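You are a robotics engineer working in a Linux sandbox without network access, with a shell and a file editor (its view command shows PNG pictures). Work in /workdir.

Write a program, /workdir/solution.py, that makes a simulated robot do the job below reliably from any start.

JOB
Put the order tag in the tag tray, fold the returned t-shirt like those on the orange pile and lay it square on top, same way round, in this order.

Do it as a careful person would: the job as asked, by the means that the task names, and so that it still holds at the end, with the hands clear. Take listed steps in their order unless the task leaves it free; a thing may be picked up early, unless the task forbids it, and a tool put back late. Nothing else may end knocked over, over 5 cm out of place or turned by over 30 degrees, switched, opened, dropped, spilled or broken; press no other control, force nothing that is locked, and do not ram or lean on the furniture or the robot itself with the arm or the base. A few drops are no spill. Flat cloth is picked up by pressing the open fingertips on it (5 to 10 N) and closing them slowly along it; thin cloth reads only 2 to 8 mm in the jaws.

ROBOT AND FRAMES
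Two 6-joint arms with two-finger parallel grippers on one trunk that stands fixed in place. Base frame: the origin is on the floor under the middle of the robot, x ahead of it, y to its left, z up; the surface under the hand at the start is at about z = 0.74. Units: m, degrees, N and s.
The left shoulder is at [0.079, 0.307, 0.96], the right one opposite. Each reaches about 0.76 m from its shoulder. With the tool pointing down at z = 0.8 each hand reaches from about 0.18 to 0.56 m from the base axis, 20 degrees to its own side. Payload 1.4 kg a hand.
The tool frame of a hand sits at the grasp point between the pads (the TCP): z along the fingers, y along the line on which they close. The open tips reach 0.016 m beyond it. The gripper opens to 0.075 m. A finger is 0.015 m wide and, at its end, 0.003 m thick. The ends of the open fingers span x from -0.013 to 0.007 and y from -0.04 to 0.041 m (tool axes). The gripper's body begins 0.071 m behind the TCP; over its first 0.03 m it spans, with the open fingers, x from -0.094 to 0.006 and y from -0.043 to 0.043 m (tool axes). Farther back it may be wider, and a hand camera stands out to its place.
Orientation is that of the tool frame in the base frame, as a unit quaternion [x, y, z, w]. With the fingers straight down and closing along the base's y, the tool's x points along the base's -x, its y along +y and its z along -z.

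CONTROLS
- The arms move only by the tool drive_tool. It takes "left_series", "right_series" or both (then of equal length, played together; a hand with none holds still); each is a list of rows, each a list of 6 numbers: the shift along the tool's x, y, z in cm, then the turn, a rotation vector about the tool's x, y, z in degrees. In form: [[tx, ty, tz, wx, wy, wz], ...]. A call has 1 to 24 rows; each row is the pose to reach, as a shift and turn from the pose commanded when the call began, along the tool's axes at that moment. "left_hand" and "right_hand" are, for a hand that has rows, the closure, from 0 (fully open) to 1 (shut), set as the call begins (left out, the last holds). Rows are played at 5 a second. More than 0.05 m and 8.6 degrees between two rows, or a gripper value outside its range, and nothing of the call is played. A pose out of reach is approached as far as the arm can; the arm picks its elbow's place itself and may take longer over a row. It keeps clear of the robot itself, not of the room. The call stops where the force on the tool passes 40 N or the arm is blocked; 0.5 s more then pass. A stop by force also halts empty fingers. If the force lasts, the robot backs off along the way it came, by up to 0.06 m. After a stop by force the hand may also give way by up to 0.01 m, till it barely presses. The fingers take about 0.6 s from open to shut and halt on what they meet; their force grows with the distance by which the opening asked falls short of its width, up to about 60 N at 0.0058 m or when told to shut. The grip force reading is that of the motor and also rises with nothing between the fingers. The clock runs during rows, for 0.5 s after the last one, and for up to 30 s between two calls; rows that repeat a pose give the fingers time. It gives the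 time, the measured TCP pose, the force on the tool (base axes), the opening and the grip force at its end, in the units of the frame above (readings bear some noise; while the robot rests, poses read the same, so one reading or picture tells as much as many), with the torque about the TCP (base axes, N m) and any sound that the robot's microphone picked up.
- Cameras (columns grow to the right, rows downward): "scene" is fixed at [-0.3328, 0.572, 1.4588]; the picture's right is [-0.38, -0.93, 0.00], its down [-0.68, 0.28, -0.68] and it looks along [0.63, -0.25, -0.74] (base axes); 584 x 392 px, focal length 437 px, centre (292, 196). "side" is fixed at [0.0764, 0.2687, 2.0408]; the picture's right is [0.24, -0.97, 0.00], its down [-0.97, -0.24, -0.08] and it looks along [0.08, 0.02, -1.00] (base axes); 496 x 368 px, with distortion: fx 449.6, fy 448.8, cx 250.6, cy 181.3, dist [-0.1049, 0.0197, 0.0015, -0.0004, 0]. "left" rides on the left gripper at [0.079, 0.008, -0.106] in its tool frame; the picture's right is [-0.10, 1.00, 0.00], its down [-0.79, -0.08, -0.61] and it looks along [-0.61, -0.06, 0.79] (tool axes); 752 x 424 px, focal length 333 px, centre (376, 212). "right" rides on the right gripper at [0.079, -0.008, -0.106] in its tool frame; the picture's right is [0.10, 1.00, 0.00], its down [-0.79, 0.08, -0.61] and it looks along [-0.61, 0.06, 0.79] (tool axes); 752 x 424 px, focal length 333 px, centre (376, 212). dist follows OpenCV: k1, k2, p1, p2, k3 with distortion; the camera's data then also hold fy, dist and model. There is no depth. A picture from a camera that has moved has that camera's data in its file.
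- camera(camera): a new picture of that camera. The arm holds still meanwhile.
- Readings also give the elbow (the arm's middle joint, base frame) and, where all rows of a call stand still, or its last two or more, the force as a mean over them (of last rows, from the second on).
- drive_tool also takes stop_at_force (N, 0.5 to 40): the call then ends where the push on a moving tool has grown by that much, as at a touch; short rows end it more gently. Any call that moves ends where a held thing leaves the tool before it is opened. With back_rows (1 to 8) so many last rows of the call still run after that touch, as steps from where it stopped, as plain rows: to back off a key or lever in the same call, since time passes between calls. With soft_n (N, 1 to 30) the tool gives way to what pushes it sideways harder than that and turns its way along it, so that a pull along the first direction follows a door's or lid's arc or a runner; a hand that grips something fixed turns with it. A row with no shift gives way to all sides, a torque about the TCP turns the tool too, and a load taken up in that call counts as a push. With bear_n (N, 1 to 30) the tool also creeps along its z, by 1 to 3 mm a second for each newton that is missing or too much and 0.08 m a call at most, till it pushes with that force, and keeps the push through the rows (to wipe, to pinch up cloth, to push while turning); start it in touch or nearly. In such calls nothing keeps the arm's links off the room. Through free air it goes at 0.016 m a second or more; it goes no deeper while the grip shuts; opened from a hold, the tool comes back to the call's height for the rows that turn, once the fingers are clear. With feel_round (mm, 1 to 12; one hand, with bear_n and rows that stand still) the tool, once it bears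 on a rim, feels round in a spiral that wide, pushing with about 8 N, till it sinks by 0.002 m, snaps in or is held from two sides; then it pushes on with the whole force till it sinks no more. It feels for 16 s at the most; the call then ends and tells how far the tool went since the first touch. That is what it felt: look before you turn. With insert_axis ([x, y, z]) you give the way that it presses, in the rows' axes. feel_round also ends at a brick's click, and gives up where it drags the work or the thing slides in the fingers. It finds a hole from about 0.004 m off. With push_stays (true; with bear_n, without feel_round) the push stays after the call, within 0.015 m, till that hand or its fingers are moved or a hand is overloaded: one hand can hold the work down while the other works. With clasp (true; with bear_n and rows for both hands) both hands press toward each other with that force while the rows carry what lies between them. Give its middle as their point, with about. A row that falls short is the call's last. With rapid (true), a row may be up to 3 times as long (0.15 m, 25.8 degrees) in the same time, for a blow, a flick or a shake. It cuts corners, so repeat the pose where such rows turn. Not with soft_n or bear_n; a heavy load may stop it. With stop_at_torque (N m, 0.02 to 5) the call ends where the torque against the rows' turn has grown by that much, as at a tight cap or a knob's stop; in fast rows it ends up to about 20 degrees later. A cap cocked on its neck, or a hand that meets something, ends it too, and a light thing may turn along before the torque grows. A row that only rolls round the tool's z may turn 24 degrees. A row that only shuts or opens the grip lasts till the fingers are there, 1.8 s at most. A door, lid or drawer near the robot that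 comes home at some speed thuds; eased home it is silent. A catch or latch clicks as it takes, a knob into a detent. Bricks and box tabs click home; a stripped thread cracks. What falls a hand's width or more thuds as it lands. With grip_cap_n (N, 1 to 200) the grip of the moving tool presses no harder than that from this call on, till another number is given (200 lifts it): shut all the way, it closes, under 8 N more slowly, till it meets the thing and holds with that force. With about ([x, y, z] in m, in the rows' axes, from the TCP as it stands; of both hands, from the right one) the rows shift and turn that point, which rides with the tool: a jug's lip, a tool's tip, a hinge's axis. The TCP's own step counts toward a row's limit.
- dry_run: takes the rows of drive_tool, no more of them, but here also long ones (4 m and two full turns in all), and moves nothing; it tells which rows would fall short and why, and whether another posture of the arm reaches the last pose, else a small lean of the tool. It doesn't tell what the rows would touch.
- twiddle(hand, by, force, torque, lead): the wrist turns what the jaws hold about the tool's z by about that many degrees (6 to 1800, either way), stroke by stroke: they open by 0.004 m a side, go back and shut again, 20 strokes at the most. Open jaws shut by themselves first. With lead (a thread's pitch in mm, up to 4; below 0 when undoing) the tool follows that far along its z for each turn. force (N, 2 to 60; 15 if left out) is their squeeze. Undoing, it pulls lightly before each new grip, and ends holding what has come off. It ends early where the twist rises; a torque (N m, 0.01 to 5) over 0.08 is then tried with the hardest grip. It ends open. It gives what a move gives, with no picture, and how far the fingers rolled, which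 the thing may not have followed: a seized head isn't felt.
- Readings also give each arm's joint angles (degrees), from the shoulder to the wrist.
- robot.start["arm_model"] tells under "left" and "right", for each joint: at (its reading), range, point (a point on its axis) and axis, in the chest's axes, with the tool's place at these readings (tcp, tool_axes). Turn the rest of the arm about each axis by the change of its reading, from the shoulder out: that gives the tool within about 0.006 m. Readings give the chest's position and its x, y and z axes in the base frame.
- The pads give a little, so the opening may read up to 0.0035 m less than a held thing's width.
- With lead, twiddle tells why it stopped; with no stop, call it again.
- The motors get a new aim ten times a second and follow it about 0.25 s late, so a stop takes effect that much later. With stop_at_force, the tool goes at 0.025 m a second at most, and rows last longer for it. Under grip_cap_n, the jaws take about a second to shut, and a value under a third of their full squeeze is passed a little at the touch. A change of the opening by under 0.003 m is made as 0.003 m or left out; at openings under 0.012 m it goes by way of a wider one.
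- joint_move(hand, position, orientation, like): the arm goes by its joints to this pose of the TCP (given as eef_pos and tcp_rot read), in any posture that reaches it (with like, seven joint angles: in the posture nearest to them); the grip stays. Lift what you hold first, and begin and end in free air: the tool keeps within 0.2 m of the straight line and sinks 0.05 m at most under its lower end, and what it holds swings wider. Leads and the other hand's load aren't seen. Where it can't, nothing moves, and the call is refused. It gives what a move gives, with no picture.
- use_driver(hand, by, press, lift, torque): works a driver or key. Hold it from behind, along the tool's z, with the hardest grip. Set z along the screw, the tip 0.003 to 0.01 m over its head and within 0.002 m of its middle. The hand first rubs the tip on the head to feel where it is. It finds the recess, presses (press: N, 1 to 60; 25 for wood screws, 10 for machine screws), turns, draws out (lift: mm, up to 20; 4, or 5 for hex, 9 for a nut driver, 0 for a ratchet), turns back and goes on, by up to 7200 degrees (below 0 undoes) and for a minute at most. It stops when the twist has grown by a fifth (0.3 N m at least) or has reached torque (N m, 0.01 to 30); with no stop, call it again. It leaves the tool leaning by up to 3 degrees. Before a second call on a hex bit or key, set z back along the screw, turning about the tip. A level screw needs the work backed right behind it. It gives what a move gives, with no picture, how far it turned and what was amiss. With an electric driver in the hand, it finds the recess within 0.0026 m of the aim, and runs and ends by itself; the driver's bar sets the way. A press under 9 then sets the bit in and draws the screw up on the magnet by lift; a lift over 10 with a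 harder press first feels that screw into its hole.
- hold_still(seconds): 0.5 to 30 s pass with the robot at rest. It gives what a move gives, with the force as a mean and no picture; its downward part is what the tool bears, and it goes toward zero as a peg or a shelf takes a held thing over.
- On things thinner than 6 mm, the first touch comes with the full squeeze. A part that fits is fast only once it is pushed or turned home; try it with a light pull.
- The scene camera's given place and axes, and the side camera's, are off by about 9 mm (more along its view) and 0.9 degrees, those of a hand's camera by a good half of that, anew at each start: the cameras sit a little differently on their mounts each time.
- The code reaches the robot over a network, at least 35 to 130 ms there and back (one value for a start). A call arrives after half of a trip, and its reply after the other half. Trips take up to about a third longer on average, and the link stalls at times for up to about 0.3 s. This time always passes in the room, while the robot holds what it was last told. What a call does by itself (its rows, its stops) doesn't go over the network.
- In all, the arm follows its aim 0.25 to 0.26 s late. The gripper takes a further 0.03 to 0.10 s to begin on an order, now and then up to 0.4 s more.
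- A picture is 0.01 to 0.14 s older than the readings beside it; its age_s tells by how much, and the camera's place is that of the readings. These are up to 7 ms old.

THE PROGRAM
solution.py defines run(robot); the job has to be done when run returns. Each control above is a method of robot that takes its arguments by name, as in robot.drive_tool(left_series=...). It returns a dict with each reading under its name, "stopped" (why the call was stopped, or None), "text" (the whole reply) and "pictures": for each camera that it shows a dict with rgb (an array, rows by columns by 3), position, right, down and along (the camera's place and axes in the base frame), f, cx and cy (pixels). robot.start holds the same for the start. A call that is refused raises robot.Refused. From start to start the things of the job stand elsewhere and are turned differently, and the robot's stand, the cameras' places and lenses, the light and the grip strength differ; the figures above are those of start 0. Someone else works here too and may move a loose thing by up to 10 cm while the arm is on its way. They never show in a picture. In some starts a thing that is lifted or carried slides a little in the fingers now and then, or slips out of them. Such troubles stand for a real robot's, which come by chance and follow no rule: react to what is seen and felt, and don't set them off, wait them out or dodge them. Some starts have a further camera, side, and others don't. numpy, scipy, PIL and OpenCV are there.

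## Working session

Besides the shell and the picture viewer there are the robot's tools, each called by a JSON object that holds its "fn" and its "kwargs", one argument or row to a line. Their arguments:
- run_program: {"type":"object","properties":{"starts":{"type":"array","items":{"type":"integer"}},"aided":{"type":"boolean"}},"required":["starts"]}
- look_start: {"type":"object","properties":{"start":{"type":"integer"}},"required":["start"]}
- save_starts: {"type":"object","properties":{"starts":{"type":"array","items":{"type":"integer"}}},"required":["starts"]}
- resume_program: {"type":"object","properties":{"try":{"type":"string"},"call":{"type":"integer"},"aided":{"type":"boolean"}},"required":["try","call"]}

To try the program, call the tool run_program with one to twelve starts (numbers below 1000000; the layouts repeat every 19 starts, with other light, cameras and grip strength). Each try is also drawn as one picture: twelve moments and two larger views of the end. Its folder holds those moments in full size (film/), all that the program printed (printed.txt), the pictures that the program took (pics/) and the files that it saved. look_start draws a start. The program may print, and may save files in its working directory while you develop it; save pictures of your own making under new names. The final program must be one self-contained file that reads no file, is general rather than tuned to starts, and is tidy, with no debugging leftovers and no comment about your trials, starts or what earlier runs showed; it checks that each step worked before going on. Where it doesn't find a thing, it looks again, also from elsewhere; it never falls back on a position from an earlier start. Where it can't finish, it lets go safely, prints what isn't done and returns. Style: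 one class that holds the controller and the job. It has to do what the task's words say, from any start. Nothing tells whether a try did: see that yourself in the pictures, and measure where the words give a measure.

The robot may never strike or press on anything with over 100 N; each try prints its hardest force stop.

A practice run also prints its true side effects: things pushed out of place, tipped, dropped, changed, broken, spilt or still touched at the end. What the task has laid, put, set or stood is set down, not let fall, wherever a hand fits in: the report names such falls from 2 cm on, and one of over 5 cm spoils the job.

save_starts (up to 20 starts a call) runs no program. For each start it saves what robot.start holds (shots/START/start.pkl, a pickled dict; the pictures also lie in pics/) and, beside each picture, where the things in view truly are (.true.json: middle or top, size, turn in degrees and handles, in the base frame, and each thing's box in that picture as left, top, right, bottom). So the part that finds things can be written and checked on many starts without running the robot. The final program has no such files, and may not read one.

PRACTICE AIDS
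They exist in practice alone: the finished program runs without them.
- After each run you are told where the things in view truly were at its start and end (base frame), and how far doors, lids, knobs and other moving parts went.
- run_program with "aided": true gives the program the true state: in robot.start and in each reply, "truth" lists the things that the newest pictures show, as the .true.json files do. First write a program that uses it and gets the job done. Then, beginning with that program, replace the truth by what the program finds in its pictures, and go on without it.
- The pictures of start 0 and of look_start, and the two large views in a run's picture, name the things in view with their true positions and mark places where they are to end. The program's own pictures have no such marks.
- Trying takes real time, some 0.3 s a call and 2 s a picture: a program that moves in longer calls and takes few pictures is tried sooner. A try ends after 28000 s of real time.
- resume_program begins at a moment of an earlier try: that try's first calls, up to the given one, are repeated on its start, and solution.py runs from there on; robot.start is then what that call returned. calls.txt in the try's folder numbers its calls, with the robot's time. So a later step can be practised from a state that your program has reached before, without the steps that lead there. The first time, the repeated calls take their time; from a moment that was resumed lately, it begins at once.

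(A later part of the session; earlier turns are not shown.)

```bash
cd /workdir && for n in 23 27 29 32 34; do echo "=== $n"; grep -v "pinch \|pile guess\|drag " runs/034_start$n/trace.txt | cut -c1-200 | grep -v "^ \|^Budget\|^$"; done
```

```text
=== 23
[0] t=0/0 STEP survey
[49] t=49/80 STEP put_tag_in_tray
[77] t=87/108 STEP fold_and_pile
[85] t=94/115 tray from [ 0.539  0.216 86.989] to [ 0.54   0.38  86.989]
[100] t=114/132 TRAY True [ 0.541  0.378 87.451] [0.514, 0.401, 0.757] -89.0
[112] t=127/144 shirt area 0.032 open 0.22
[112] t=127/145 grasp any
[129] t=149/348 width None
[129] t=149/348 SETDOWN {'left': True, 'right': True}
[148] t=175/483 shirt area 0.053 open 0.36
[148] t=175/484 grasp any
[161] t=193/611 width 0.333
[161] t=193/612 lay 0.333 [ 0.36 -0.09  0.  ] 0.25
[179] t=218/722 shirt area 0.07 open 0.47
[179] t=218/722 grasp ('sleeve', 'hem', False)
[194] t=244/868 width 0.325
[194] t=244/869 lay 0.325 [  0.64  -0.04 -15.  ] -0.34
[212] t=270/965 shirt area 0.089 open 0.65
[212] t=270/965 grasp ('sleeve', 'sleeve', False)
[225] t=291/1073 width 0.316
[225] t=291/1073 lay 0.316 [ 0.27 -0.11  0.  ] 0.33
[243] t=316/1173 shirt area 0.114 open 0.76
[243] t=316/1173 grasp ('sleeve', 'hem', False)
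[255] t=337/1287 width 0.325
[255] t=337/1288 lay 0.325 [  0.64  -0.04 -15.  ] -0.34
[273] t=363/1370 shirt area 0.1 open 0.69
[273] t=363/1370 grasp ('hem', 'hem', True)
[286] t=389/1489 width 0.221
[286] t=389/1490 lay 0.221 [0.65 0.   0.  ] -0.42
[304] t=416/1583 shirt area 0.091 open 0.63
[304] t=416/1583 grasp ('hem', 'hem', False)
[309] t=423/1592 SHORT right cmd [ 0.283 -0.027  0.776] read [ 0.288 -0.03   0.785] 14.122 [0.6, 0.3, 0.3]
[310] t=424/1597 SHORT right cmd [ 0.283 -0.026  0.767] read [ 0.287 -0.026  0.775] 19.458 [0.0, 1.3, -1.0]
[318] t=436/1673 width 0.249
[318] t=436/1674 lay 0.249 [ 0.27 -0.11  0.  ] 0.33
[337] t=462/1752 shirt area 0.118 open 0.78
[337] t=462/1753 grasp ('hem', 'hem', True)
[351] t=487/1852 width 0.274
[351] t=487/1853 lay 0.274 [0.65 0.   0.  ] -0.42
[369] t=514/1944 shirt area 0.118 open 0.8
[369] t=514/1944 grasp ('hem', 'hem', True)
[383] t=538/2057 width 0.268
[383] t=538/2058 lay 0.268 [0.65 0.   0.  ] -0.42
[401] t=565/2138 shirt area 0.109 open 0.76
[401] t=565/2139 grasp ('hem', 'hem', True)
[416] t=590/2234 width 0.284
[416] t=590/2235 lay 0.284 [0.65 0.   0.  ] -0.42
[434] t=617/2296 shirt area 0.116 open 0.76
[434] t=617/2297 grasp ('sleeve', 'sleeve', False)
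[448] t=639/2424 width 0.391
[448] t=639/2425 lay 0.391 [ 0.28 -0.09  0.  ] 0.33
[466] t=664/2517 shirt area 0.117 open 0.77
[466] t=664/2518 FAILED line 1967, in logged
<run_path>.Budget
[466] t=664/2518 Traceback (most recent call last):
<run_path>.Budget
[466] t=664/2518 end
=== 27
[0] t=0/0 STEP survey
[53] t=56/85 STEP put_tag_in_tray
[81] t=94/118 STEP fold_and_pile
[89] t=102/126 tray from [0.452 0.319 6.277] to [0.46  0.5   6.277]
[104] t=120/140 TRAY True [0.466 0.501 6.15 ] [0.474, 0.491, 0.757] -175.0
[116] t=134/152 shirt area 0.032 open 0.22
[116] t=134/152 grasp any
[133] t=161/326 width 0.402
[133] t=161/326 lay 0.402 [0.35 0.09 0.  ] 0.25
[151] t=186/419 shirt area 0.098 open 0.64
[151] t=186/420 grasp ('sleeve', 'hem', False)
[164] t=209/531 width 0.325
[164] t=209/532 lay 0.325 [  0.64   0.09 -22.5 ] -0.34
[182] t=237/624 shirt area 0.138 open 0.9
[182] t=237/625 grasp ('hem', 'hem', True)
[195] t=261/730 width 0.269
[195] t=261/731 lay 0.269 [ 0.63  0.05 -5.  ] -0.42
[213] t=293/849 shirt area 0.128 open 0.84
[213] t=293/849 grasp ('hem', 'hem', True)
[228] t=317/965 width 0.268
[228] t=317/965 lay 0.268 [ 0.63  0.05 -5.  ] -0.42
[246] t=345/1061 shirt area 0.13 open 0.85
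[246] t=345/1061 FLAT [6.81000e-01 2.90000e-02 1.68458e+02]
[273] t=384/1175 shirt area 0.102 open 0.67
[298] t=416/1272 shirt area 0.087 open 0.57
[320] t=443/1344 shirt area 0.079 open 0.52
[320] t=443/1344 STRIP
[329] t=458/1381 EMPTY ['left', 'right']
[352] t=491/1511 shirt area 0.039 open 0.26
[352] t=491/1511 PACKET True [  0.61    0.054 -20.924   0.199   0.203] out 0.005 sun None
[356] t=496/1515 pile to [  0.377   0.143 -20.924]
[398] t=536/1577 FAILED RuntimeError('the pile is not to be seen')
[398] t=536/1577 SETDOWN {'left': False, 'right': False}
[400] t=540/1579 STEP fold_and_pile
[408] t=547/1588 tray from [0.465 0.501 6.234] to [0.56  0.52  6.234]
[423] t=566/1604 TRAY True [0.56  0.522 5.728] [0.57, 0.51, 0.757] -175.0
[447] t=592/1630 shirt area 0.038 open 0.26
[447] t=592/1630 grasp any
[458] t=615/1767 width 0.186
[458] t=615/1768 lay 0.186 [  0.37   0.2  -15.  ] 0.25
[477] t=643/1864 shirt area 0.06 open 0.4
[477] t=643/1864 grasp any
[495] t=670/2032 width 0.487
[495] t=670/2033 lay 0.487 [0.4  0.03 0.  ] 0.25
[513] t=695/2122 shirt area 0.074 open 0.51
[513] t=695/2122 grasp ('hem', 'hem', True)
[529] t=719/2245 width 0.315
[529] t=719/2246 lay 0.315 [  0.62   0.14 -30.  ] -0.42
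[547] t=750/2352 shirt area 0.129 open 0.85
[547] t=750/2353 grasp ('sleeve', 'hem', True)
[561] t=775/2467 width 0.36
[561] t=775/2467 lay 0.36 [  0.37   0.3  -30.  ] 0.34
[580] t=805/2543 shirt area 0.129 open 0.85
[580] t=805/2543 grasp ('hem', 'hem', True)
[593] t=829/2624 width 0.285
[593] t=829/2624 lay 0.285 [  0.62   0.14 -30.  ] -0.42
[611] t=857/2698 shirt area 0.12 open 0.78
[611] t=857/2698 grasp ('hem', 'hem', True)
[626] t=884/2779 width 0.273
[626] t=884/2780 lay 0.273 [  0.62   0.14 -30.  ] -0.42
[644] t=911/2842 shirt area 0.111 open 0.73
[644] t=911/2843 FAILED line 1967, in logged
<run_path>.Budget
[644] t=911/2843 Traceback (most recent call last):
<run_path>.Budget
[644] t=911/2843 end
=== 29
[0] t=0/0 STEP survey
[53] t=54/79 STEP put_tag_in_tray
[81] t=93/111 STEP fold_and_pile
[89] t=99/117 tray from [ 0.531  0.33  88.685] to [ 0.54   0.44  88.685]
[104] t=118/133 TRAY True [ 0.542  0.438 89.012] [0.529, 0.447, 0.757] -90.0
[116] t=131/146 shirt area 0.032 open 0.22
[116] t=131/146 grasp any
[129] t=151/283 width 0.212
[129] t=151/284 lay 0.212 [0.36 0.02 0.  ] 0.25
[148] t=178/382 shirt area 0.065 open 0.44
[148] t=178/382 grasp ('sleeve', 'hem', True)
[167] t=202/531 width 0.437
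[167] t=202/532 lay 0.437 [0.27 0.02 0.  ] 0.33
[185] t=227/624 shirt area 0.077 open 0.53
[185] t=227/624 grasp ('hem', 'hem', True)
[200] t=249/749 width 0.347
[200] t=249/750 lay 0.347 [0.27 0.02 0.  ] 0.33
[218] t=273/850 shirt area 0.113 open 0.77
[218] t=273/850 grasp ('hem', 'sleeve', True)
[232] t=297/979 width 0.27
[232] t=297/979 lay 0.27 [0.27 0.02 0.  ] 0.33
[251] t=324/1062 shirt area 0.113 open 0.75
[251] t=324/1063 grasp ('sleeve', 'sleeve', False)
[265] t=348/1201 width 0.409
[265] t=348/1202 lay 0.409 [0.27 0.02 0.  ] 0.33
[283] t=373/1290 shirt area 0.102 open 0.67
[283] t=373/1291 grasp ('hem', 'hem', True)
[296] t=391/1357 width 0.292
[296] t=391/1357 lay 0.292 [0.65 0.   0.  ] -0.42
[314] t=418/1438 shirt area 0.142 open 0.93
[314] t=418/1438 FLAT [ 6.79000e-01 -3.00000e-03  1.80382e+02]
[342] t=457/1543 shirt area 0.104 open 0.69
[344] t=463/1546 SHORT left cmd [0.646 0.15  0.808] read [0.644 0.151 0.85 ] 0.467 [-2.2, 1.1, 0.6]
[345] t=464/1546 SHORT left cmd [0.646 0.15  0.808] read [0.646 0.149 0.846] 0.339 [0.0, -0.2, 0.7]
[345] t=464/1546 FAILED RuntimeError('an arm is held up on its way')
[345] t=464/1546 SETDOWN {'left': False, 'right': False}
[348] t=471/1552 STEP fold_and_pile
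[368] t=492/1571 shirt area 0.105 open 0.69
[368] t=492/1572 grasp ('hem', 'sleeve', False)
[382] t=520/1732 width 0.251
[382] t=520/1733 lay 0.251 [0.27 0.02 0.  ] 0.33
[401] t=548/1823 shirt area 0.088 open 0.59
[401] t=548/1823 grasp ('sleeve', 'hem', False)
[416] t=576/1989 width 0.285
[416] t=576/1989 lay 0.285 [0.27 0.02 0.  ] 0.33
[435] t=603/2086 shirt area 0.095 open 0.66
[435] t=603/2086 grasp ('hem', 'hem', True)
[448] t=626/2179 width 0.256
[448] t=626/2180 lay 0.256 [0.65 0.   0.  ] -0.42
[466] t=652/2250 shirt area 0.125 open 0.83
[466] t=652/2250 grasp ('hem', 'hem', True)
[481] t=674/2318 width 0.244
[481] t=674/2318 lay 0.244 [0.65 0.   0.  ] -0.42
[499] t=701/2392 shirt area 0.124 open 0.81
[499] t=701/2392 FAILED line 1967, in logged
<run_path>.Budget
[499] t=701/2392 Traceback (most recent call last):
<run_path>.Budget
[499] t=701/2392 end
=== 32
[0] t=0/0 STEP survey
[49] t=49/74 STEP put_tag_in_tray
[63] t=72/90 STOP stopped in row 5 (left hand): the held thing left the tool; the commanded pose is now the measured one
[63] t=72/90 SHORT left cmd [0.523 0.237 0.821] read [0.387 0.272 0.826] 17.07 [-2.1, 0.1, -0.2]
[93] t=101/114 STEP fold_and_pile
[101] t=108/121 tray from [ 0.519  0.251 91.261] to [ 0.52   0.42  91.261]
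[116] t=128/139 TRAY True [ 0.525  0.419 90.66 ] [0.53, 0.406, 0.757] -90.0
[128] t=141/151 shirt area 0.032 open 0.22
[128] t=141/151 grasp any
[141] t=164/372 width 0.261
[141] t=164/373 lay 0.261 [0.35 0.1  0.  ] 0.25
[160] t=193/543 shirt area 0.057 open 0.38
[160] t=193/543 grasp any
[176] t=217/679 width 0.437
[176] t=217/680 lay 0.437 [ 0.36 -0.09  0.  ] 0.25
[194] t=246/819 shirt area 0.077 open 0.52
[194] t=246/820 grasp ('hem', 'hem', True)
[207] t=269/960 width 0.331
[207] t=269/961 lay 0.331 [0.65 0.   0.  ] -0.42
[225] t=296/1060 shirt area 0.114 open 0.75
[225] t=296/1061 grasp ('hem', 'sleeve', False)
[239] t=321/1189 width 0.355
[239] t=321/1190 lay 0.355 [ 0.64 -0.1  15.  ] -0.34
[257] t=348/1283 shirt area 0.123 open 0.8
[257] t=348/1284 grasp ('hem', 'sleeve', True)
[271] t=372/1393 width 0.356
[271] t=372/1394 lay 0.356 [ 0.37 -0.23 30.  ] 0.34
[276] t=385/1471 SHORT left cmd [ 0.25  -0.099  0.768] read [ 0.266 -0.091  0.763] 31.528 [1.1, -1.0, -0.3]
[289] t=399/1489 shirt area 0.13 open 0.85
[289] t=399/1490 grasp ('hem', 'sleeve', True)
[301] t=422/1586 width 0.332
[301] t=422/1587 lay 0.332 [ 0.36 -0.28 30.  ] 0.34
[306] t=434/1667 SHORT left cmd [ 0.243 -0.16   0.769] read [ 0.261 -0.15   0.766] 31.546 [2.1, -2.8, 0.8]
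[307] t=435/1672 SHORT left cmd [ 0.26  -0.15   0.835] read [ 0.261 -0.15   0.766] 0.0 [0.9, -2.3, 1.1]
[307] t=435/1672 SHORT right cmd [ 0.415 -0.443  0.833] read [ 0.436 -0.43   0.767] 0.285 [2.8, -0.2, -1.0]
[331] t=462/1830 shirt area 0.037 open 0.31
[331] t=462/1831 grasp any
[346] t=483/1951 width 0.353
[346] t=483/1952 lay 0.353 [ 0.36 -0.09  0.  ] 0.25
[364] t=506/2028 shirt area 0.08 open 0.53
[364] t=506/2028 grasp ('sleeve', 'hem', False)
[376] t=527/2128 width 0.323
[376] t=527/2129 lay 0.323 [  0.64  -0.04 -15.  ] -0.34
[394] t=553/2214 shirt area 0.079 open 0.53
[394] t=553/2214 grasp ('hem', 'sleeve', False)
[409] t=578/2302 width 0.361
[409] t=578/2303 lay 0.361 [ 0.64 -0.11 15.  ] -0.34
[427] t=605/2388 shirt area 0.134 open 0.87
[427] t=605/2389 grasp ('hem', 'sleeve', False)
[439] t=625/2476 width 0.317
[439] t=625/2477 lay 0.317 [ 0.64 -0.07 15.  ] -0.34
[457] t=653/2539 shirt area 0.133 open 0.87
[457] t=653/2539 FAILED line 1967, in logged
<run_path>.Budget
[457] t=653/2539 Traceback (most recent call last):
<run_path>.Budget
[457] t=653/2539 end
=== 34
[0] t=0/0 STEP survey
[49] t=53/72 STEP put_tag_in_tray
[77] t=91/108 STEP fold_and_pile
[85] t=98/115 tray from [ 0.458  0.201 91.724] to [ 0.46   0.36  91.724]
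[100] t=117/132 TRAY True [ 0.463  0.36  92.441] [0.479, 0.347, 0.757] -89.0
[112] t=130/144 shirt area 0.033 open 0.22
[112] t=130/145 grasp any
[127] t=152/262 width 0.355
[127] t=152/263 lay 0.355 [ 0.3  -0.19  0.  ] 0.25
[157] t=193/376 shirt area 0.103 open 0.67
[157] t=193/376 grasp ('sleeve', 'hem', True)
[170] t=217/518 width 0.364
[170] t=217/519 lay 0.364 [  0.34   0.04 -22.5 ] 0.34
[188] t=246/632 shirt area 0.127 open 0.83
[188] t=246/632 grasp ('sleeve', 'sleeve', False)
[204] t=270/745 width 0.454
[204] t=270/746 lay 0.454 [ 0.22 -0.19  0.  ] 0.33
[234] t=310/867 shirt area 0.104 open 0.69
[234] t=310/868 grasp ('hem', 'hem', True)
[247] t=334/976 width 0.29
[247] t=334/976 lay 0.29 [0.65 0.   0.  ] -0.42
[265] t=362/1057 shirt area 0.131 open 0.9
[265] t=362/1058 grasp ('hem', 'hem', True)
[278] t=383/1143 width 0.299
[278] t=383/1143 lay 0.299 [0.65 0.   0.  ] -0.42
[296] t=411/1231 shirt area 0.123 open 0.91
[296] t=411/1231 grasp ('sleeve', 'sleeve', False)
[309] t=429/1325 width 0.404
[309] t=429/1326 lay 0.404 [ 0.22 -0.19  0.  ] 0.33
[339] t=470/1437 shirt area 0.132 open 0.86
[339] t=470/1437 grasp ('hem', 'hem', True)
[352] t=491/1517 width 0.298
[352] t=491/1517 lay 0.298 [0.65 0.   0.  ] -0.42
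[370] t=519/1594 shirt area 0.129 open 0.92
[370] t=519/1595 grasp ('hem', 'sleeve', False)
[381] t=538/1697 width 0.245
[381] t=538/1698 lay 0.245 [ 0.22 -0.19  0.  ] 0.33
[385] t=550/1772 SHORT left cmd [ 0.245 -0.083  0.782] read [ 0.274 -0.086  0.804] 15.018 [1.2, -3.7, -1.2]
[385] t=550/1772 SHORT right cmd [ 0.247 -0.313  0.769] read [ 0.272 -0.31   0.795] 7.184 [1.1, 1.6, 0.1]
[385] t=550/1772 SETDOWN {'left': True, 'right': True}
[387] t=553/1795 STOP stopped in row 2 (right hand): the force on the tool changed by as much as was asked; the commanded pose now lies on the row's line, as far along as the tool got
[387] t=553/1795 SHORT right cmd [ 0.272 -0.31   0.767] read [ 0.269 -0.309  0.774] 0.87 [2.8, -0.1, 4.7]
[413] t=587/1871 shirt area 0.098 open 0.65
[413] t=587/1871 grasp ('hem', 'sleeve', True)
[426] t=608/1973 width 0.334
[426] t=608/1974 lay 0.334 [ 0.36 -0.32 30.  ] 0.34
[430] t=620/2048 SHORT left cmd [ 0.275 -0.192  0.774] read [ 0.287 -0.19   0.776] 11.954 [2.4, -2.4, 1.6]
[430] t=620/2048 SETDOWN {'left': True, 'right': True}
[458] t=652/2101 shirt area 0.134 open 0.87
[458] t=652/2101 grasp ('hem', 'hem', True)
[470] t=675/2206 width 0.249
[470] t=675/2206 lay 0.249 [0.65 0.   0.  ] -0.42
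[488] t=703/2281 shirt area 0.105 open 0.79
[488] t=703/2281 FAILED line 1967, in logged
<run_path>.Budget
[488] t=703/2281 Traceback (most recent call last):
<run_path>.Budget
[488] t=703/2281 end
```

```bash
cd /workdir/dev && OMP_NUM_THREADS=1 python seq.py 034 21,22,24,28 1,11 0.0036 0.68
```

```text
(no output)
```

View /workdir/tmp/m.png

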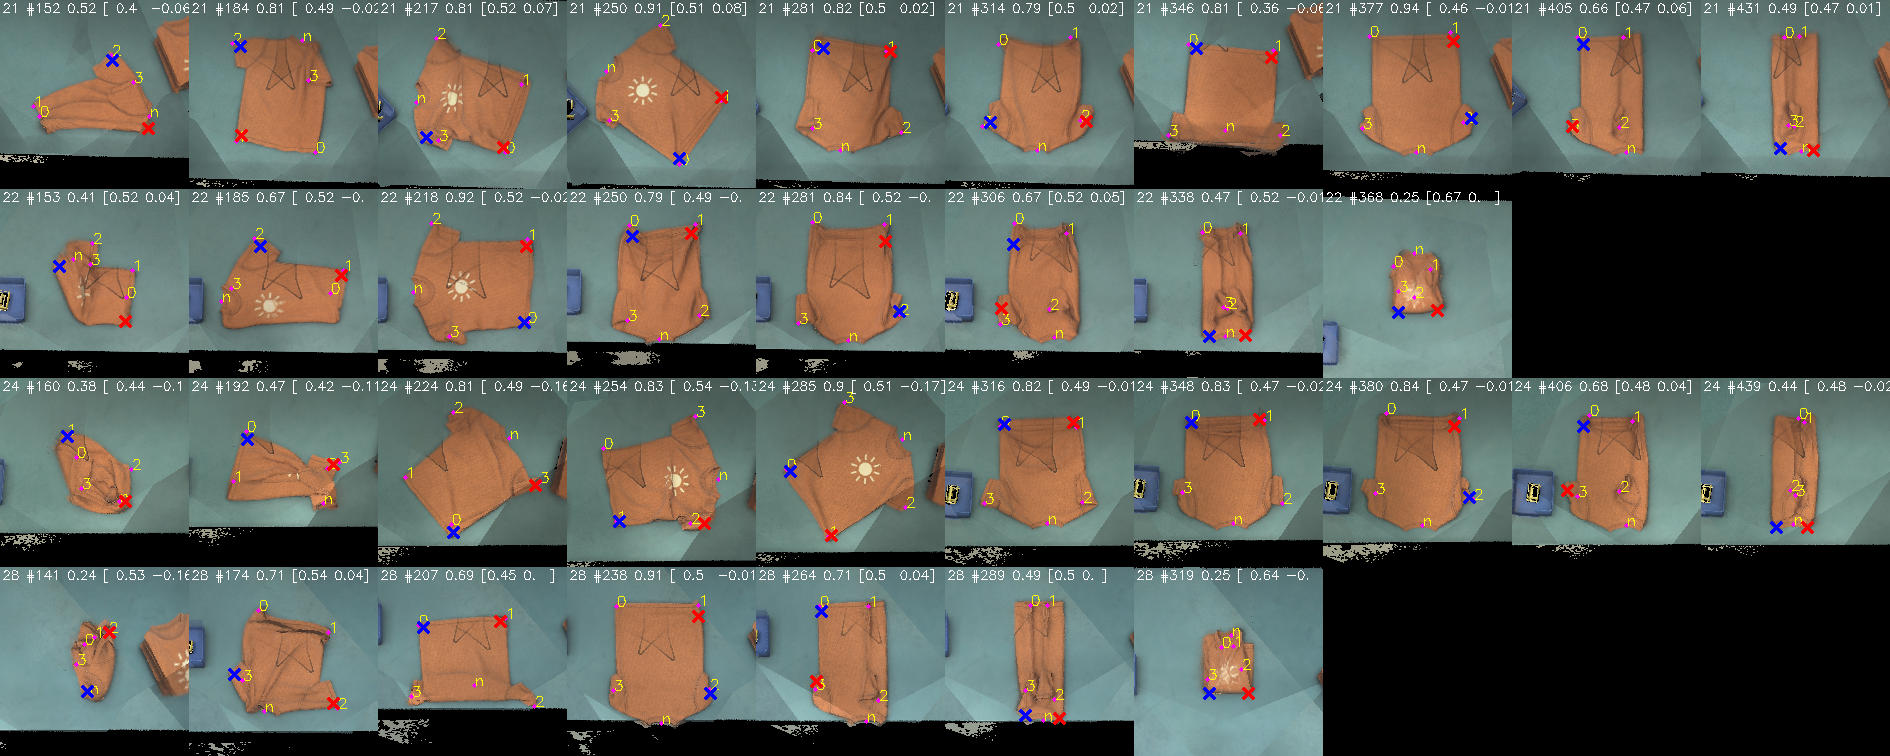

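```bash
cd /workdir/dev && OMP_NUM_THREADS=1 python seq.py 034 23,27,29,32,34 1,12 0.0039 0.68
```

```text
(no output)
```

View /workdir/tmp/m.png

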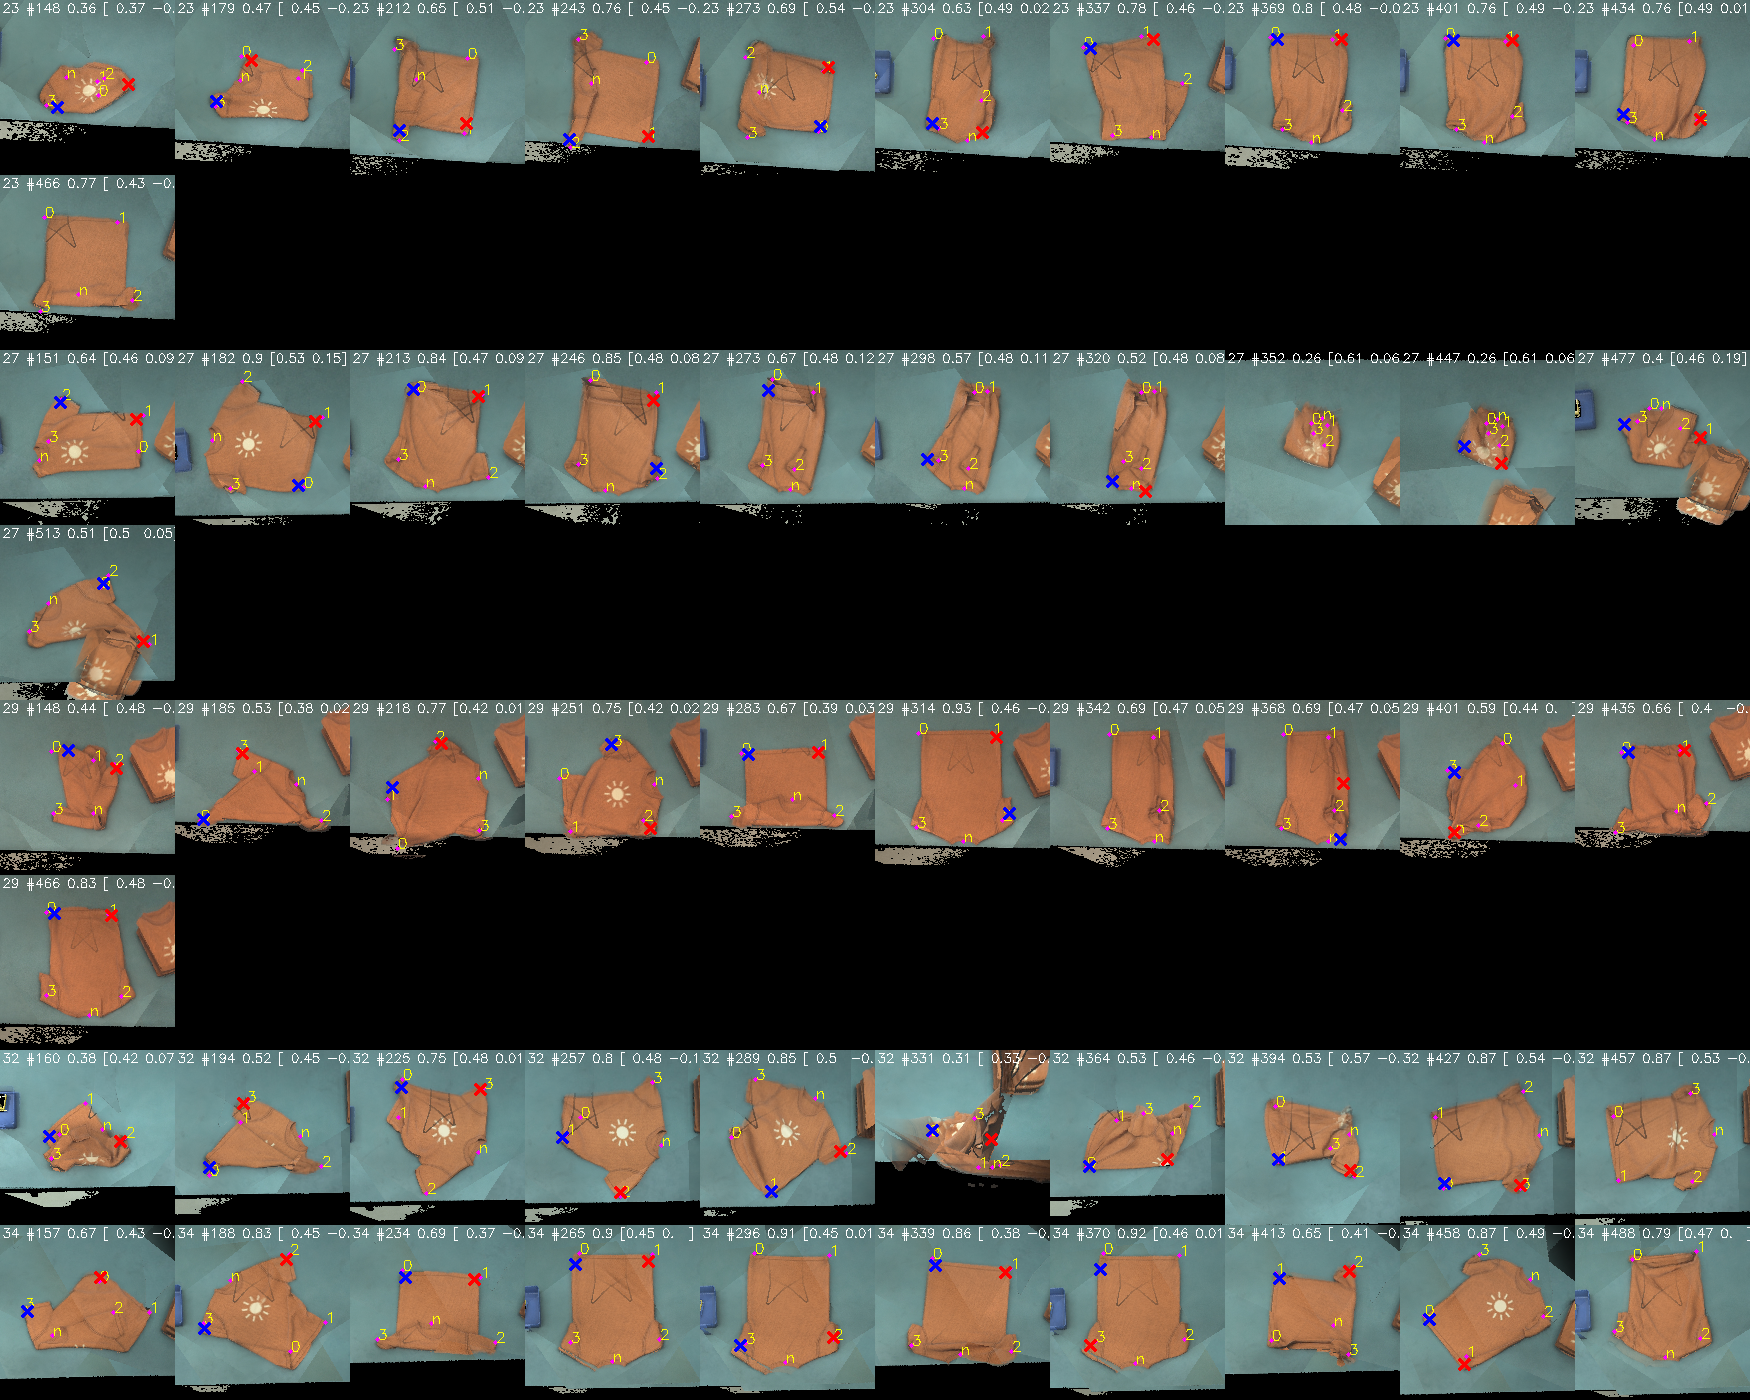

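```bash
cd /workdir && for n in 30 37; do echo "=== $n"; grep -v "pinch \|pile guess\|drag " runs/034_start$n/trace.txt | cut -c1-170 | sed -n '5,70p' | grep -v "shirt area\|width"; done; echo; sed -n '344,346p' runs/034_start29/calls.txt | cut -c1-600; cat dev/calls.py
```

```text
=== 30
[101] t=120/135 TRAY True [ 0.523  0.299 89.636] [0.514, 0.31, 0.757] -90.0
[125] t=146/159 grasp any
[135] t=166/291 STOP stopped in row 1 (left hand): the held thing left the tool; the commanded pose is now the measured one
[135] t=166/291 SHORT left cmd [0.438 0.139 1.268] read [0.439 0.136 1.266] 0.808 [0.0, 0.8, 0.3]
[135] t=166/291 SHORT right cmd [ 0.437 -0.111  1.284] read [ 0.436 -0.109  1.283] 0.332 [-0.4, 0.0, -0.4]
[135] t=166/291 SETDOWN {'left': True, 'right': True}
[154] t=191/395 grasp any
[169] t=210/502 lay 0.421 [ 0.36 -0.09  0.  ] 0.25
[187] t=234/593 grasp ('sleeve', 'hem', True)
[199] t=256/697 lay 0.344 [  0.34   0.04 -22.5 ] 0.34
[217] t=283/809 grasp ('hem', 'sleeve', False)
[231] t=309/918 lay 0.329 [ 0.64 -0.12 22.5 ] -0.34
[249] t=341/1031 grasp ('hem', 'hem', True)
[263] t=366/1138 lay 0.304 [0.65 0.   0.  ] -0.42
[281] t=393/1220 grasp ('hem', 'hem', True)
[295] t=417/1321 lay 0.29 [0.65 0.   0.  ] -0.42
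[313] t=444/1397 grasp ('hem', 'hem', True)
[326] t=467/1497 lay 0.257 [0.65 0.   0.  ] -0.42
[344] t=498/1595 grasp ('sleeve', 'sleeve', False)
[359] t=523/1711 lay 0.48 [ 0.27 -0.11  0.  ] 0.33
[377] t=548/1788 grasp ('hem', 'hem', True)
[390] t=570/1886 lay 0.285 [0.65 0.   0.  ] -0.42
[408] t=598/1984 FLAT [ 6.7800e-01 -8.0000e-03  1.7859e+02]
[444] t=649/2148 SHORT left cmd [0.655 0.057 0.772] read [0.668 0.144 0.757] 49.89 [-4.7, 1.7, 0.9]
[444] t=649/2148 SHORT right cmd [0.36  0.033 0.784] read [0.359 0.207 0.766] 29.959 [-2.4, -5.0, 6.8]
[446] t=651/2158 SHORT left cmd [0.667 0.144 0.827] read [0.665 0.146 0.789] 1.353 [5.8, -1.2, -0.9]
[446] t=651/2158 SHORT right cmd [0.359 0.207 0.836] read [0.358 0.207 0.768] 0.323 [0.9, 1.9, 0.2]
[447] t=652/2163 SHORT right cmd [ 0.247 -0.469  1.04 ] read [0.356 0.203 0.784] 105.072 [0.6, 0.8, -1.3]
[448] t=654/2164 SHORT left cmd [0.178 0.189 1.039] read [0.347 0.115 1.039] 15.505 [1.7, -1.2, 1.5]
[449] t=654/2167 SHORT right cmd [ 0.247 -0.469  1.04 ] read [0.356 0.201 0.802] 104.904 [1.3, 2.9, -1.2]
[450] t=655/2167 SHORT left cmd [0.178 0.189 1.039] read [0.349 0.115 1.04 ] 15.75 [0.7, -0.6, 1.0]
[450] t=655/2167 FAILED RuntimeError('an arm is held up on its way')
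[450] t=655/2167 SETDOWN {'left': False, 'right': False}
[451] t=656/2168 SHORT right cmd [0.397 0.173 0.803] read [0.357 0.199 0.803] 4.888 [-0.6, 2.1, -0.3]
[452] t=657/2168 STOP stopped in row 1 (left hand): the arm was blocked (arm near the other arm); the commanded pose is now the measured one
[452] t=657/2168 SHORT left cmd [0.374 0.164 1.04 ] read [0.351 0.121 1.039] 8.102 [0.4, -0.3, -1.1]
[452] t=657/2168 SHORT right cmd [0.4   0.172 0.803] read [0.357 0.199 0.802] 4.969 [0.0, 0.8, -0.7]
[453] t=657/2169 SHORT right cmd [0.399 0.171 0.802] read [0.362 0.195 0.802] 4.434 [-0.7, -1.8, -0.3]
[454] t=658/2171 STOP stopped in row 1 (left hand): the arm was blocked (hand on the other arm); the commanded pose is now the measured one
[454] t=658/2171 SHORT left cmd [0.375 0.168 1.039] read [0.353 0.12  1.04 ] 9.037 [0.3, -0.5, 0.6]
[454] t=658/2171 SHORT right cmd [0.404 0.167 0.802] read [0.362 0.195 0.802] 4.969 [1.0, -0.3, 0.0]
[455] t=659/2172 SHORT right cmd [ 0.247 -0.469  1.04 ] read [0.363 0.195 0.802] 104.202 [-0.4, 0.0, 0.1]
[456] t=660/2173 SHORT left cmd [0.219 0.468 1.041] read [0.353 0.12  1.04 ] 80.284 [0.4, -0.3, 0.2]
[457] t=660/2174 SHORT right cmd [ 0.247 -0.469  1.04 ] read [0.363 0.195 0.802] 104.123 [0.7, 0.1, -0.6]
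[458] t=661/2174 SHORT left cmd [0.219 0.468 1.041] read [0.353 0.12  1.04 ] 80.284 [0.2, 0.3, 0.3]
[458] t=661/2174 SETDOWN {'left': False, 'right': False}
=== 37
[100] t=112/127 TRAY True [0.521 0.344 1.528] [0.511, 0.351, 0.757] -177.0
[124] t=138/150 grasp any
[132] t=149/190 EMPTY ['left', 'right']
[141] t=162/405 lay 0.217 [0.4 0.  0. ] 0.25
[160] t=190/577 grasp any
[175] t=210/678 lay 0.363 [0.41 0.   0.  ] 0.25
[193] t=238/829 grasp ('hem', 'sleeve', True)
[208] t=258/942 lay 0.465 [0.32 0.   0.  ] 0.33
[226] t=288/1063 grasp ('hem', 'hem', True)
[239] t=311/1179 lay 0.311 [0.67 0.   0.  ] -0.42
[257] t=339/1273 grasp ('hem', 'sleeve', True)
[271] t=363/1383 lay 0.355 [ 0.37 -0.14 15.  ] 0.34
[289] t=389/1464 grasp ('hem', 'hem', True)
[302] t=412/1565 lay 0.296 [0.67 0.   0.  ] -0.42
[320] t=439/1646 FLAT [ 7.08000e-01 -3.00000e-03  1.80285e+02]
[356] t=494/1802 EMPTY ['left']
[364] t=503/1858 STOP stopped in row 3 (left hand): the held thing left the tool; the commanded pose is now the measured one
[364] t=503/1858 SHORT left cmd [0.645 0.047 0.777] read [0.646 0.146 0.788] 37.08 [1.8, 0.1, -0.6]
[364] t=503/1858 SHORT right cmd [ 0.404 -0.023  0.776] read [0.395 0.164 0.813] 29.342 [0.4, 0.8, 0.0]
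[389] t=540/1966 EMPTY ['left']
[396] t=547/2013 EMPTY ['left']
[420] t=577/2126 STRIP
[428] t=596/2165 EMPTY ['left']
[474] t=651/2445 FAILED RuntimeError('the t-shirt is not to be seen')
[474] t=651/2445 SETDOWN {'left': False, 'right': False}
[476] t=653/2454 STEP fold_and_pile
[520] t=700/2639 FAILED RuntimeError('the t-shirt is not to be seen')
[520] t=700/2639 SETDOWN {'left': False, 'right': False}
[522] t=702/2644 STEP fold_and_pile
[566] t=748/2806 FAILED RuntimeError('the t-shirt is not to be seen')
[566] t=748/2806 SETDOWN {'left': False, 'right': False}
[568] t=750/2809 STEP fold_and_pile
[612] t=797/2951 FAILED RuntimeError('the t-shirt is not to be seen')
[612] t=797/2951 SETDOWN {'left': False, 'right': False}
[614] t=799/2955 STEP fold_and_pile
[658] t=845/3095 FAILED RuntimeError('the t-shirt is not to be seen')
[658] t=845/3095 SETDOWN {'left': False, 'right': False}
[660] t=847/3099 STEP put_pile_back
[660] t=847/3099 STEP put_tray_back
[660] t=847/3099 tray from [0.521 0.343 1.83 ] to [0.522 0.195 1.488]
[675] t=864/3131 TRAY True [0.525 0.197 1.301] [0.517, 0.207, 0.757] -178.0
[675] t=864/3131 STEP rest
[677] t=868/3132 end

344 463.3 s drive_tool
345 464.0 s drive_tool
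346 465.0 s drive_tool
"""calls.py RUN_startN a b: what was commanded and read"""
from rep import *
L=Log('/workdir/runs/'+sys.argv[1],-1)
for n in range(int(sys.argv[2]),int(sys.argv[3])+1):
    e=L.by[n]; k=e[2]; r=e[3]
    if e[1]=='camera': print(n,'cam',k['camera']); continue
    o={a:(len(v) if 'series' in a else round(v,2)) for a,v in k.items()}; s=f"{n} t={r['time_s']:.1f} {' '.join(a[:1]+a[-2:]+'='+str(v) for a,v in o.items())}"
    for h in M.HANDS:
        if h+'_series' in k:
            c=e[4][h]; s+=f" | {h[0]} cmd {np.round(c[0],3)} d {np.round(1000*(np.array(r[h+'_eef_pos'])-c[0]))} j {np.round(np.delete(r[h+'_joint angles'],2))} w {r[h+'_grip_width']} f {np.round(r[h+'_wrist_force'])}"
    print(s.replace('. ',' ').replace('.]',']').replace('  ',' ').replace('  ',' '),{a:v for a,v in r.items() if a not in ('truth',) and isinstance(v,str)} or '')
```

```bash
cd /workdir && for n in 21 22 24 28 27 31; do echo "=== $n"; grep "pile guess\|drag \|pile to\|SLID\|STOP\|FAILED\|PACKET" runs/034_start$n/trace.txt | cut -c1-260 | awk '{print} /SLID/{exit}' | head -14; done
```

```text
=== 21
[470] t=678/2474 PACKET True [ 0.602  0.016 -1.251  0.204  0.175] out 0.007 sun [-0.03  -0.016 -0.148]
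[474] t=681/2477 pile guess [ 0.52  -0.39  18.225] seen [ 0.52  -0.388 21.015] [ 0.542 -0.374 22.   ] [[3.0, -10.0, 1.0], [9.0, -2.0, -2.0]]
[474] t=681/2477 pile to [ 0.351  0.022 -1.251]
[502] t=709/2516 drag right [ 0.52  -0.388  0.813] [ 0.34  -0.16   0.813] tilt [0, 0, 0, 0, 0] [1, 2, 2, 9, 15, 17, 17, 21, 23, 22, 22, 22, 22, 23, 23, 23, 21, 20, 20, 24, 20, 20, 19, 23]
[506] t=712/2519 pile guess [ 0.343 -0.16  -1.132] seen [ 0.342 -0.158 -0.407] [ 0.357 -0.151  1.   ] [[7.0, -7.0, 1.0], [11.0, -4.0, -1.0]]
[524] t=730/2543 STOP stopped in row 2 (right hand): the force on the tool passed its limit at 40 N (the readings are from after the stop); the commanded pose is now the measured one
[526] t=732/2547 drag right [ 0.342 -0.158  0.813] [0.351 0.022 0.813] tilt [0, 0, 0, 0, 0] [2, 5, 12, 18, 18, 20, 17, 16, 17, 17, 17, 16, 18, 18, 18, 9]
[531] t=740/2552 pile guess [0.354 0.023 3.927] seen [ 0.348  0.029 -5.469] [ 0.357  0.033 -5.   ] [[4.0, -15.0, 1.0], [10.0, -12.0, -1.0]]
[531] t=740/2552 SLID True
=== 22
[368] t=512/1764 PACKET True [0.664 0.004 1.657 0.209 0.178] out 0.011 sun [-3.200e-02 -5.000e-03 -6.079e+00]
[372] t=516/1767 pile guess [  0.516  -0.628 -25.713] seen [  0.516  -0.627 -24.857] [  0.542  -0.622 -25.   ] [[0.0, -5.0, 2.0], [5.0, 2.0, -1.0]]
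[372] t=516/1767 pile to [ 0.41  -0.003  1.657]
[407] t=549/1824 drag right [ 0.481 -0.587  0.813] [ 0.374 -0.141  0.813] tilt [12, 0, 0, 0, 0] [5, 11, 13, 17, 16, 20, 18, 18, 19, 18, 19, 20, 22, 24, 22, 24, 22, 22, 20, 23, 23, 19, 21, 20, 23, 22, 19, 18, 22, 16, 23]
[411] t=553/1828 pile guess [ 0.405 -0.184  1.631] seen [ 0.413 -0.159 -1.196] [ 0.432 -0.152  0.   ] [[8.0, -11.0, 1.0], [13.0, -9.0, -1.0]]
[426] t=568/1852 STOP stopped in row 2 (right hand): the force on the tool passed its limit at 40 N (the readings are from after the stop); the commanded pose is now the measured one
[428] t=570/1856 drag right [ 0.413 -0.159  0.813] [ 0.41  -0.003  0.813] tilt [0, 0, 0, 0, 0] [2, 9, 16, 19, 18, 20, 18, 16, 19, 17, 18, 16, 0]
[432] t=573/1859 pile guess [ 0.412 -0.029  6.059] seen [ 0.402 -0.027 -5.386] [ 0.418 -0.021 -4.   ] [[7.0, -17.0, 2.0], [11.0, -21.0, 0.0]]
[432] t=573/1859 SLID True
=== 24
[475] t=662/2270 PACKET True [ 0.608 -0.024  0.533  0.202  0.168] out 0.011 sun [-0.039  0.018 -1.301]
[479] t=666/2273 pile guess [  0.481  -0.544 -17.173] seen [  0.482  -0.543 -15.042] [  0.497  -0.552 -16.   ] [[4.0, -11.0, 1.0], [9.0, -3.0, -2.0]]
[479] t=666/2273 pile to [ 0.357 -0.026  0.533]
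[508] t=696/2314 drag right [ 0.458 -0.524  0.813] [ 0.332 -0.189  0.813] tilt [0, 0, 0, 0, 0] [2, 5, 8, 16, 19, 21, 20, 20, 19, 22, 21, 21, 22, 20, 20, 24, 20, 22, 21, 22, 20, 20, 22, 20, 20]
[512] t=699/2317 pile guess [ 0.354 -0.207  0.517] seen [ 0.354 -0.196 -1.495] [ 0.372 -0.202 -2.   ] [[6.0, -10.0, 1.0], [12.0, -7.0, -1.0]]
[532] t=721/2346 drag right [ 0.354 -0.196  0.813] [ 0.357 -0.026  0.813] tilt [0, 0, 0, 0, 0] [1, 5, 12, 23, 20, 18, 17, 18, 18, 18, 17, 17, 16, 19, 18, 18]
[536] t=725/2349 pile guess [ 0.355 -0.029  0.531] seen [ 0.348 -0.028 -4.779] [ 0.366 -0.034 -5.   ] [[6.0, -14.0, 1.0], [12.0, -11.0, -1.0]]
[536] t=725/2349 SLID True
=== 28
[123] t=153/300 STOP stopped in row 1 (left hand): the held thing left the tool; the commanded pose is now the measured one
[319] t=440/1460 PACKET True [ 0.627 -0.004  0.576  0.219  0.179] out 0.015 sun None
[323] t=443/1463 pile guess [ 0.521 -0.445 22.828] seen [ 0.52  -0.443 24.837] [ 0.526 -0.443 24.   ] [[2.0, -11.0, 1.0], [8.0, -4.0, -1.0]]
[323] t=443/1463 pile to [ 0.368 -0.007  0.576]
[349] t=470/1507 drag right [ 0.49  -0.441  0.813] [ 0.354 -0.185  0.813] tilt [0, 0, 0, 0, 0] [1, 2, 9, 12, 17, 18, 23, 23, 23, 21, 22, 22, 20, 21, 20, 20, 20, 22, 21, 22, 20, 20]
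[353] t=474/1512 pile guess [ 0.384 -0.192  0.988] seen [ 0.383 -0.198  1.297] [ 0.389 -0.2    1.   ] [[7.0, -7.0, 2.0], [11.0, -3.0, -1.0]]
[375] t=498/1551 drag right [ 0.383 -0.198  0.813] [ 0.368 -0.007  0.813] tilt [0, 0, 0, 0, 0] [2, 1, 10, 18, 20, 22, 18, 20, 14, 18, 18, 18, 17, 18, 17, 17, 16, 18]
[379] t=501/1555 pile guess [ 0.367 -0.007  0.577] seen [ 0.361 -0.006 -2.58 ] [ 0.367 -0.008 -3.   ] [[5.0, -12.0, 2.0], [10.0, -8.0, 0.0]]
[379] t=501/1555 SLID True
=== 27
[352] t=491/1511 PACKET True [  0.61    0.054 -20.924   0.199   0.203] out 0.005 sun None
[356] t=496/1515 pile guess [ 4.48000e-01 -2.86000e-01  3.29477e+02] seen [ 4.4800e-01 -2.8500e-01  3.3069e+02] [  0.457  -0.298 -30.   ] [[-1.0, -4.0, 1.0], [5.0, 2.0, -2.0]]
[356] t=496/1515 pile to [  0.377   0.143 -20.924]
[386] t=526/1566 drag right [ 0.448 -0.285  0.813] [ 0.3   -0.04   0.813] tilt [0, 0, 0, 0, 0] [1, 2, 10, 16, 17, 20, 24, 22, 22, 23, 21, 19, 20, 21, 21, 20, 21, 20, 21, 19, 18, 25, 13, 16, 18, 19]
[398] t=536/1577 FAILED RuntimeError('the pile is not to be seen')
[644] t=911/2843 FAILED line 1967, in logged
=== 31
[121] t=141/282 STOP stopped in row 3 (left hand): the held thing left the tool; the commanded pose is now the measured one
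[278] t=380/1282 PACKET True [ 6.160e-01 -1.000e-03 -2.676e+00  2.190e-01  1.890e-01] out 0.011 sun None
[282] t=383/1285 pile guess [  0.552  -0.468 329.893] seen [  0.551  -0.468 330.897] [  0.559  -0.476 -29.   ] [[-1.0, -5.0, 1.0], [5.0, 2.0, -2.0]]
[282] t=383/1285 pile to [ 0.357  0.011 -2.676]
[318] t=418/1342 drag right [ 0.508 -0.441  0.813] [ 0.29  -0.155  0.813] tilt [2, 0, 0, 0, 0] [4, 4, 9, 11, 17, 17, 21, 20, 21, 20, 21, 21, 22, 21, 22, 21, 22, 23, 23, 21, 17, 24, 20, 22, 23, 0, 4, 7, 13, 18, 20, 19]
[322] t=422/1346 pile guess [ 3.29000e-01 -1.83000e-01  3.57298e+02] seen [ 3.28000e-01 -1.58000e-01  3.55135e+02] [ 0.334 -0.163 -5.   ] [[35.0, -28.0, 0.0], [79.0, -42.0, -4.0]]
[342] t=441/1422 STOP stopped in row 3 (right hand): the force on the tool passed its limit at 50 N (the readings are from after the stop); the commanded pose is now the measured one
[343] t=442/1428 drag right [ 0.328 -0.158  0.813] [0.357 0.011 0.813] tilt [0, 0, 0, 0, 0] [3, 6, 14, 19, 18, 14, 18, 16, 17, 16, 18, 18, 17, 18, 21, 14, 28]
[348] t=449/1434 pile guess [3.59000e-01 1.60000e-02 3.57322e+02] seen [3.61000e-01 2.00000e-02 3.58654e+02] [ 0.365  0.015 -2.   ] [[31.0, -45.0, -1.0], [69.0, -75.0, -10.0]]
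[348] t=449/1434 SLID True
```

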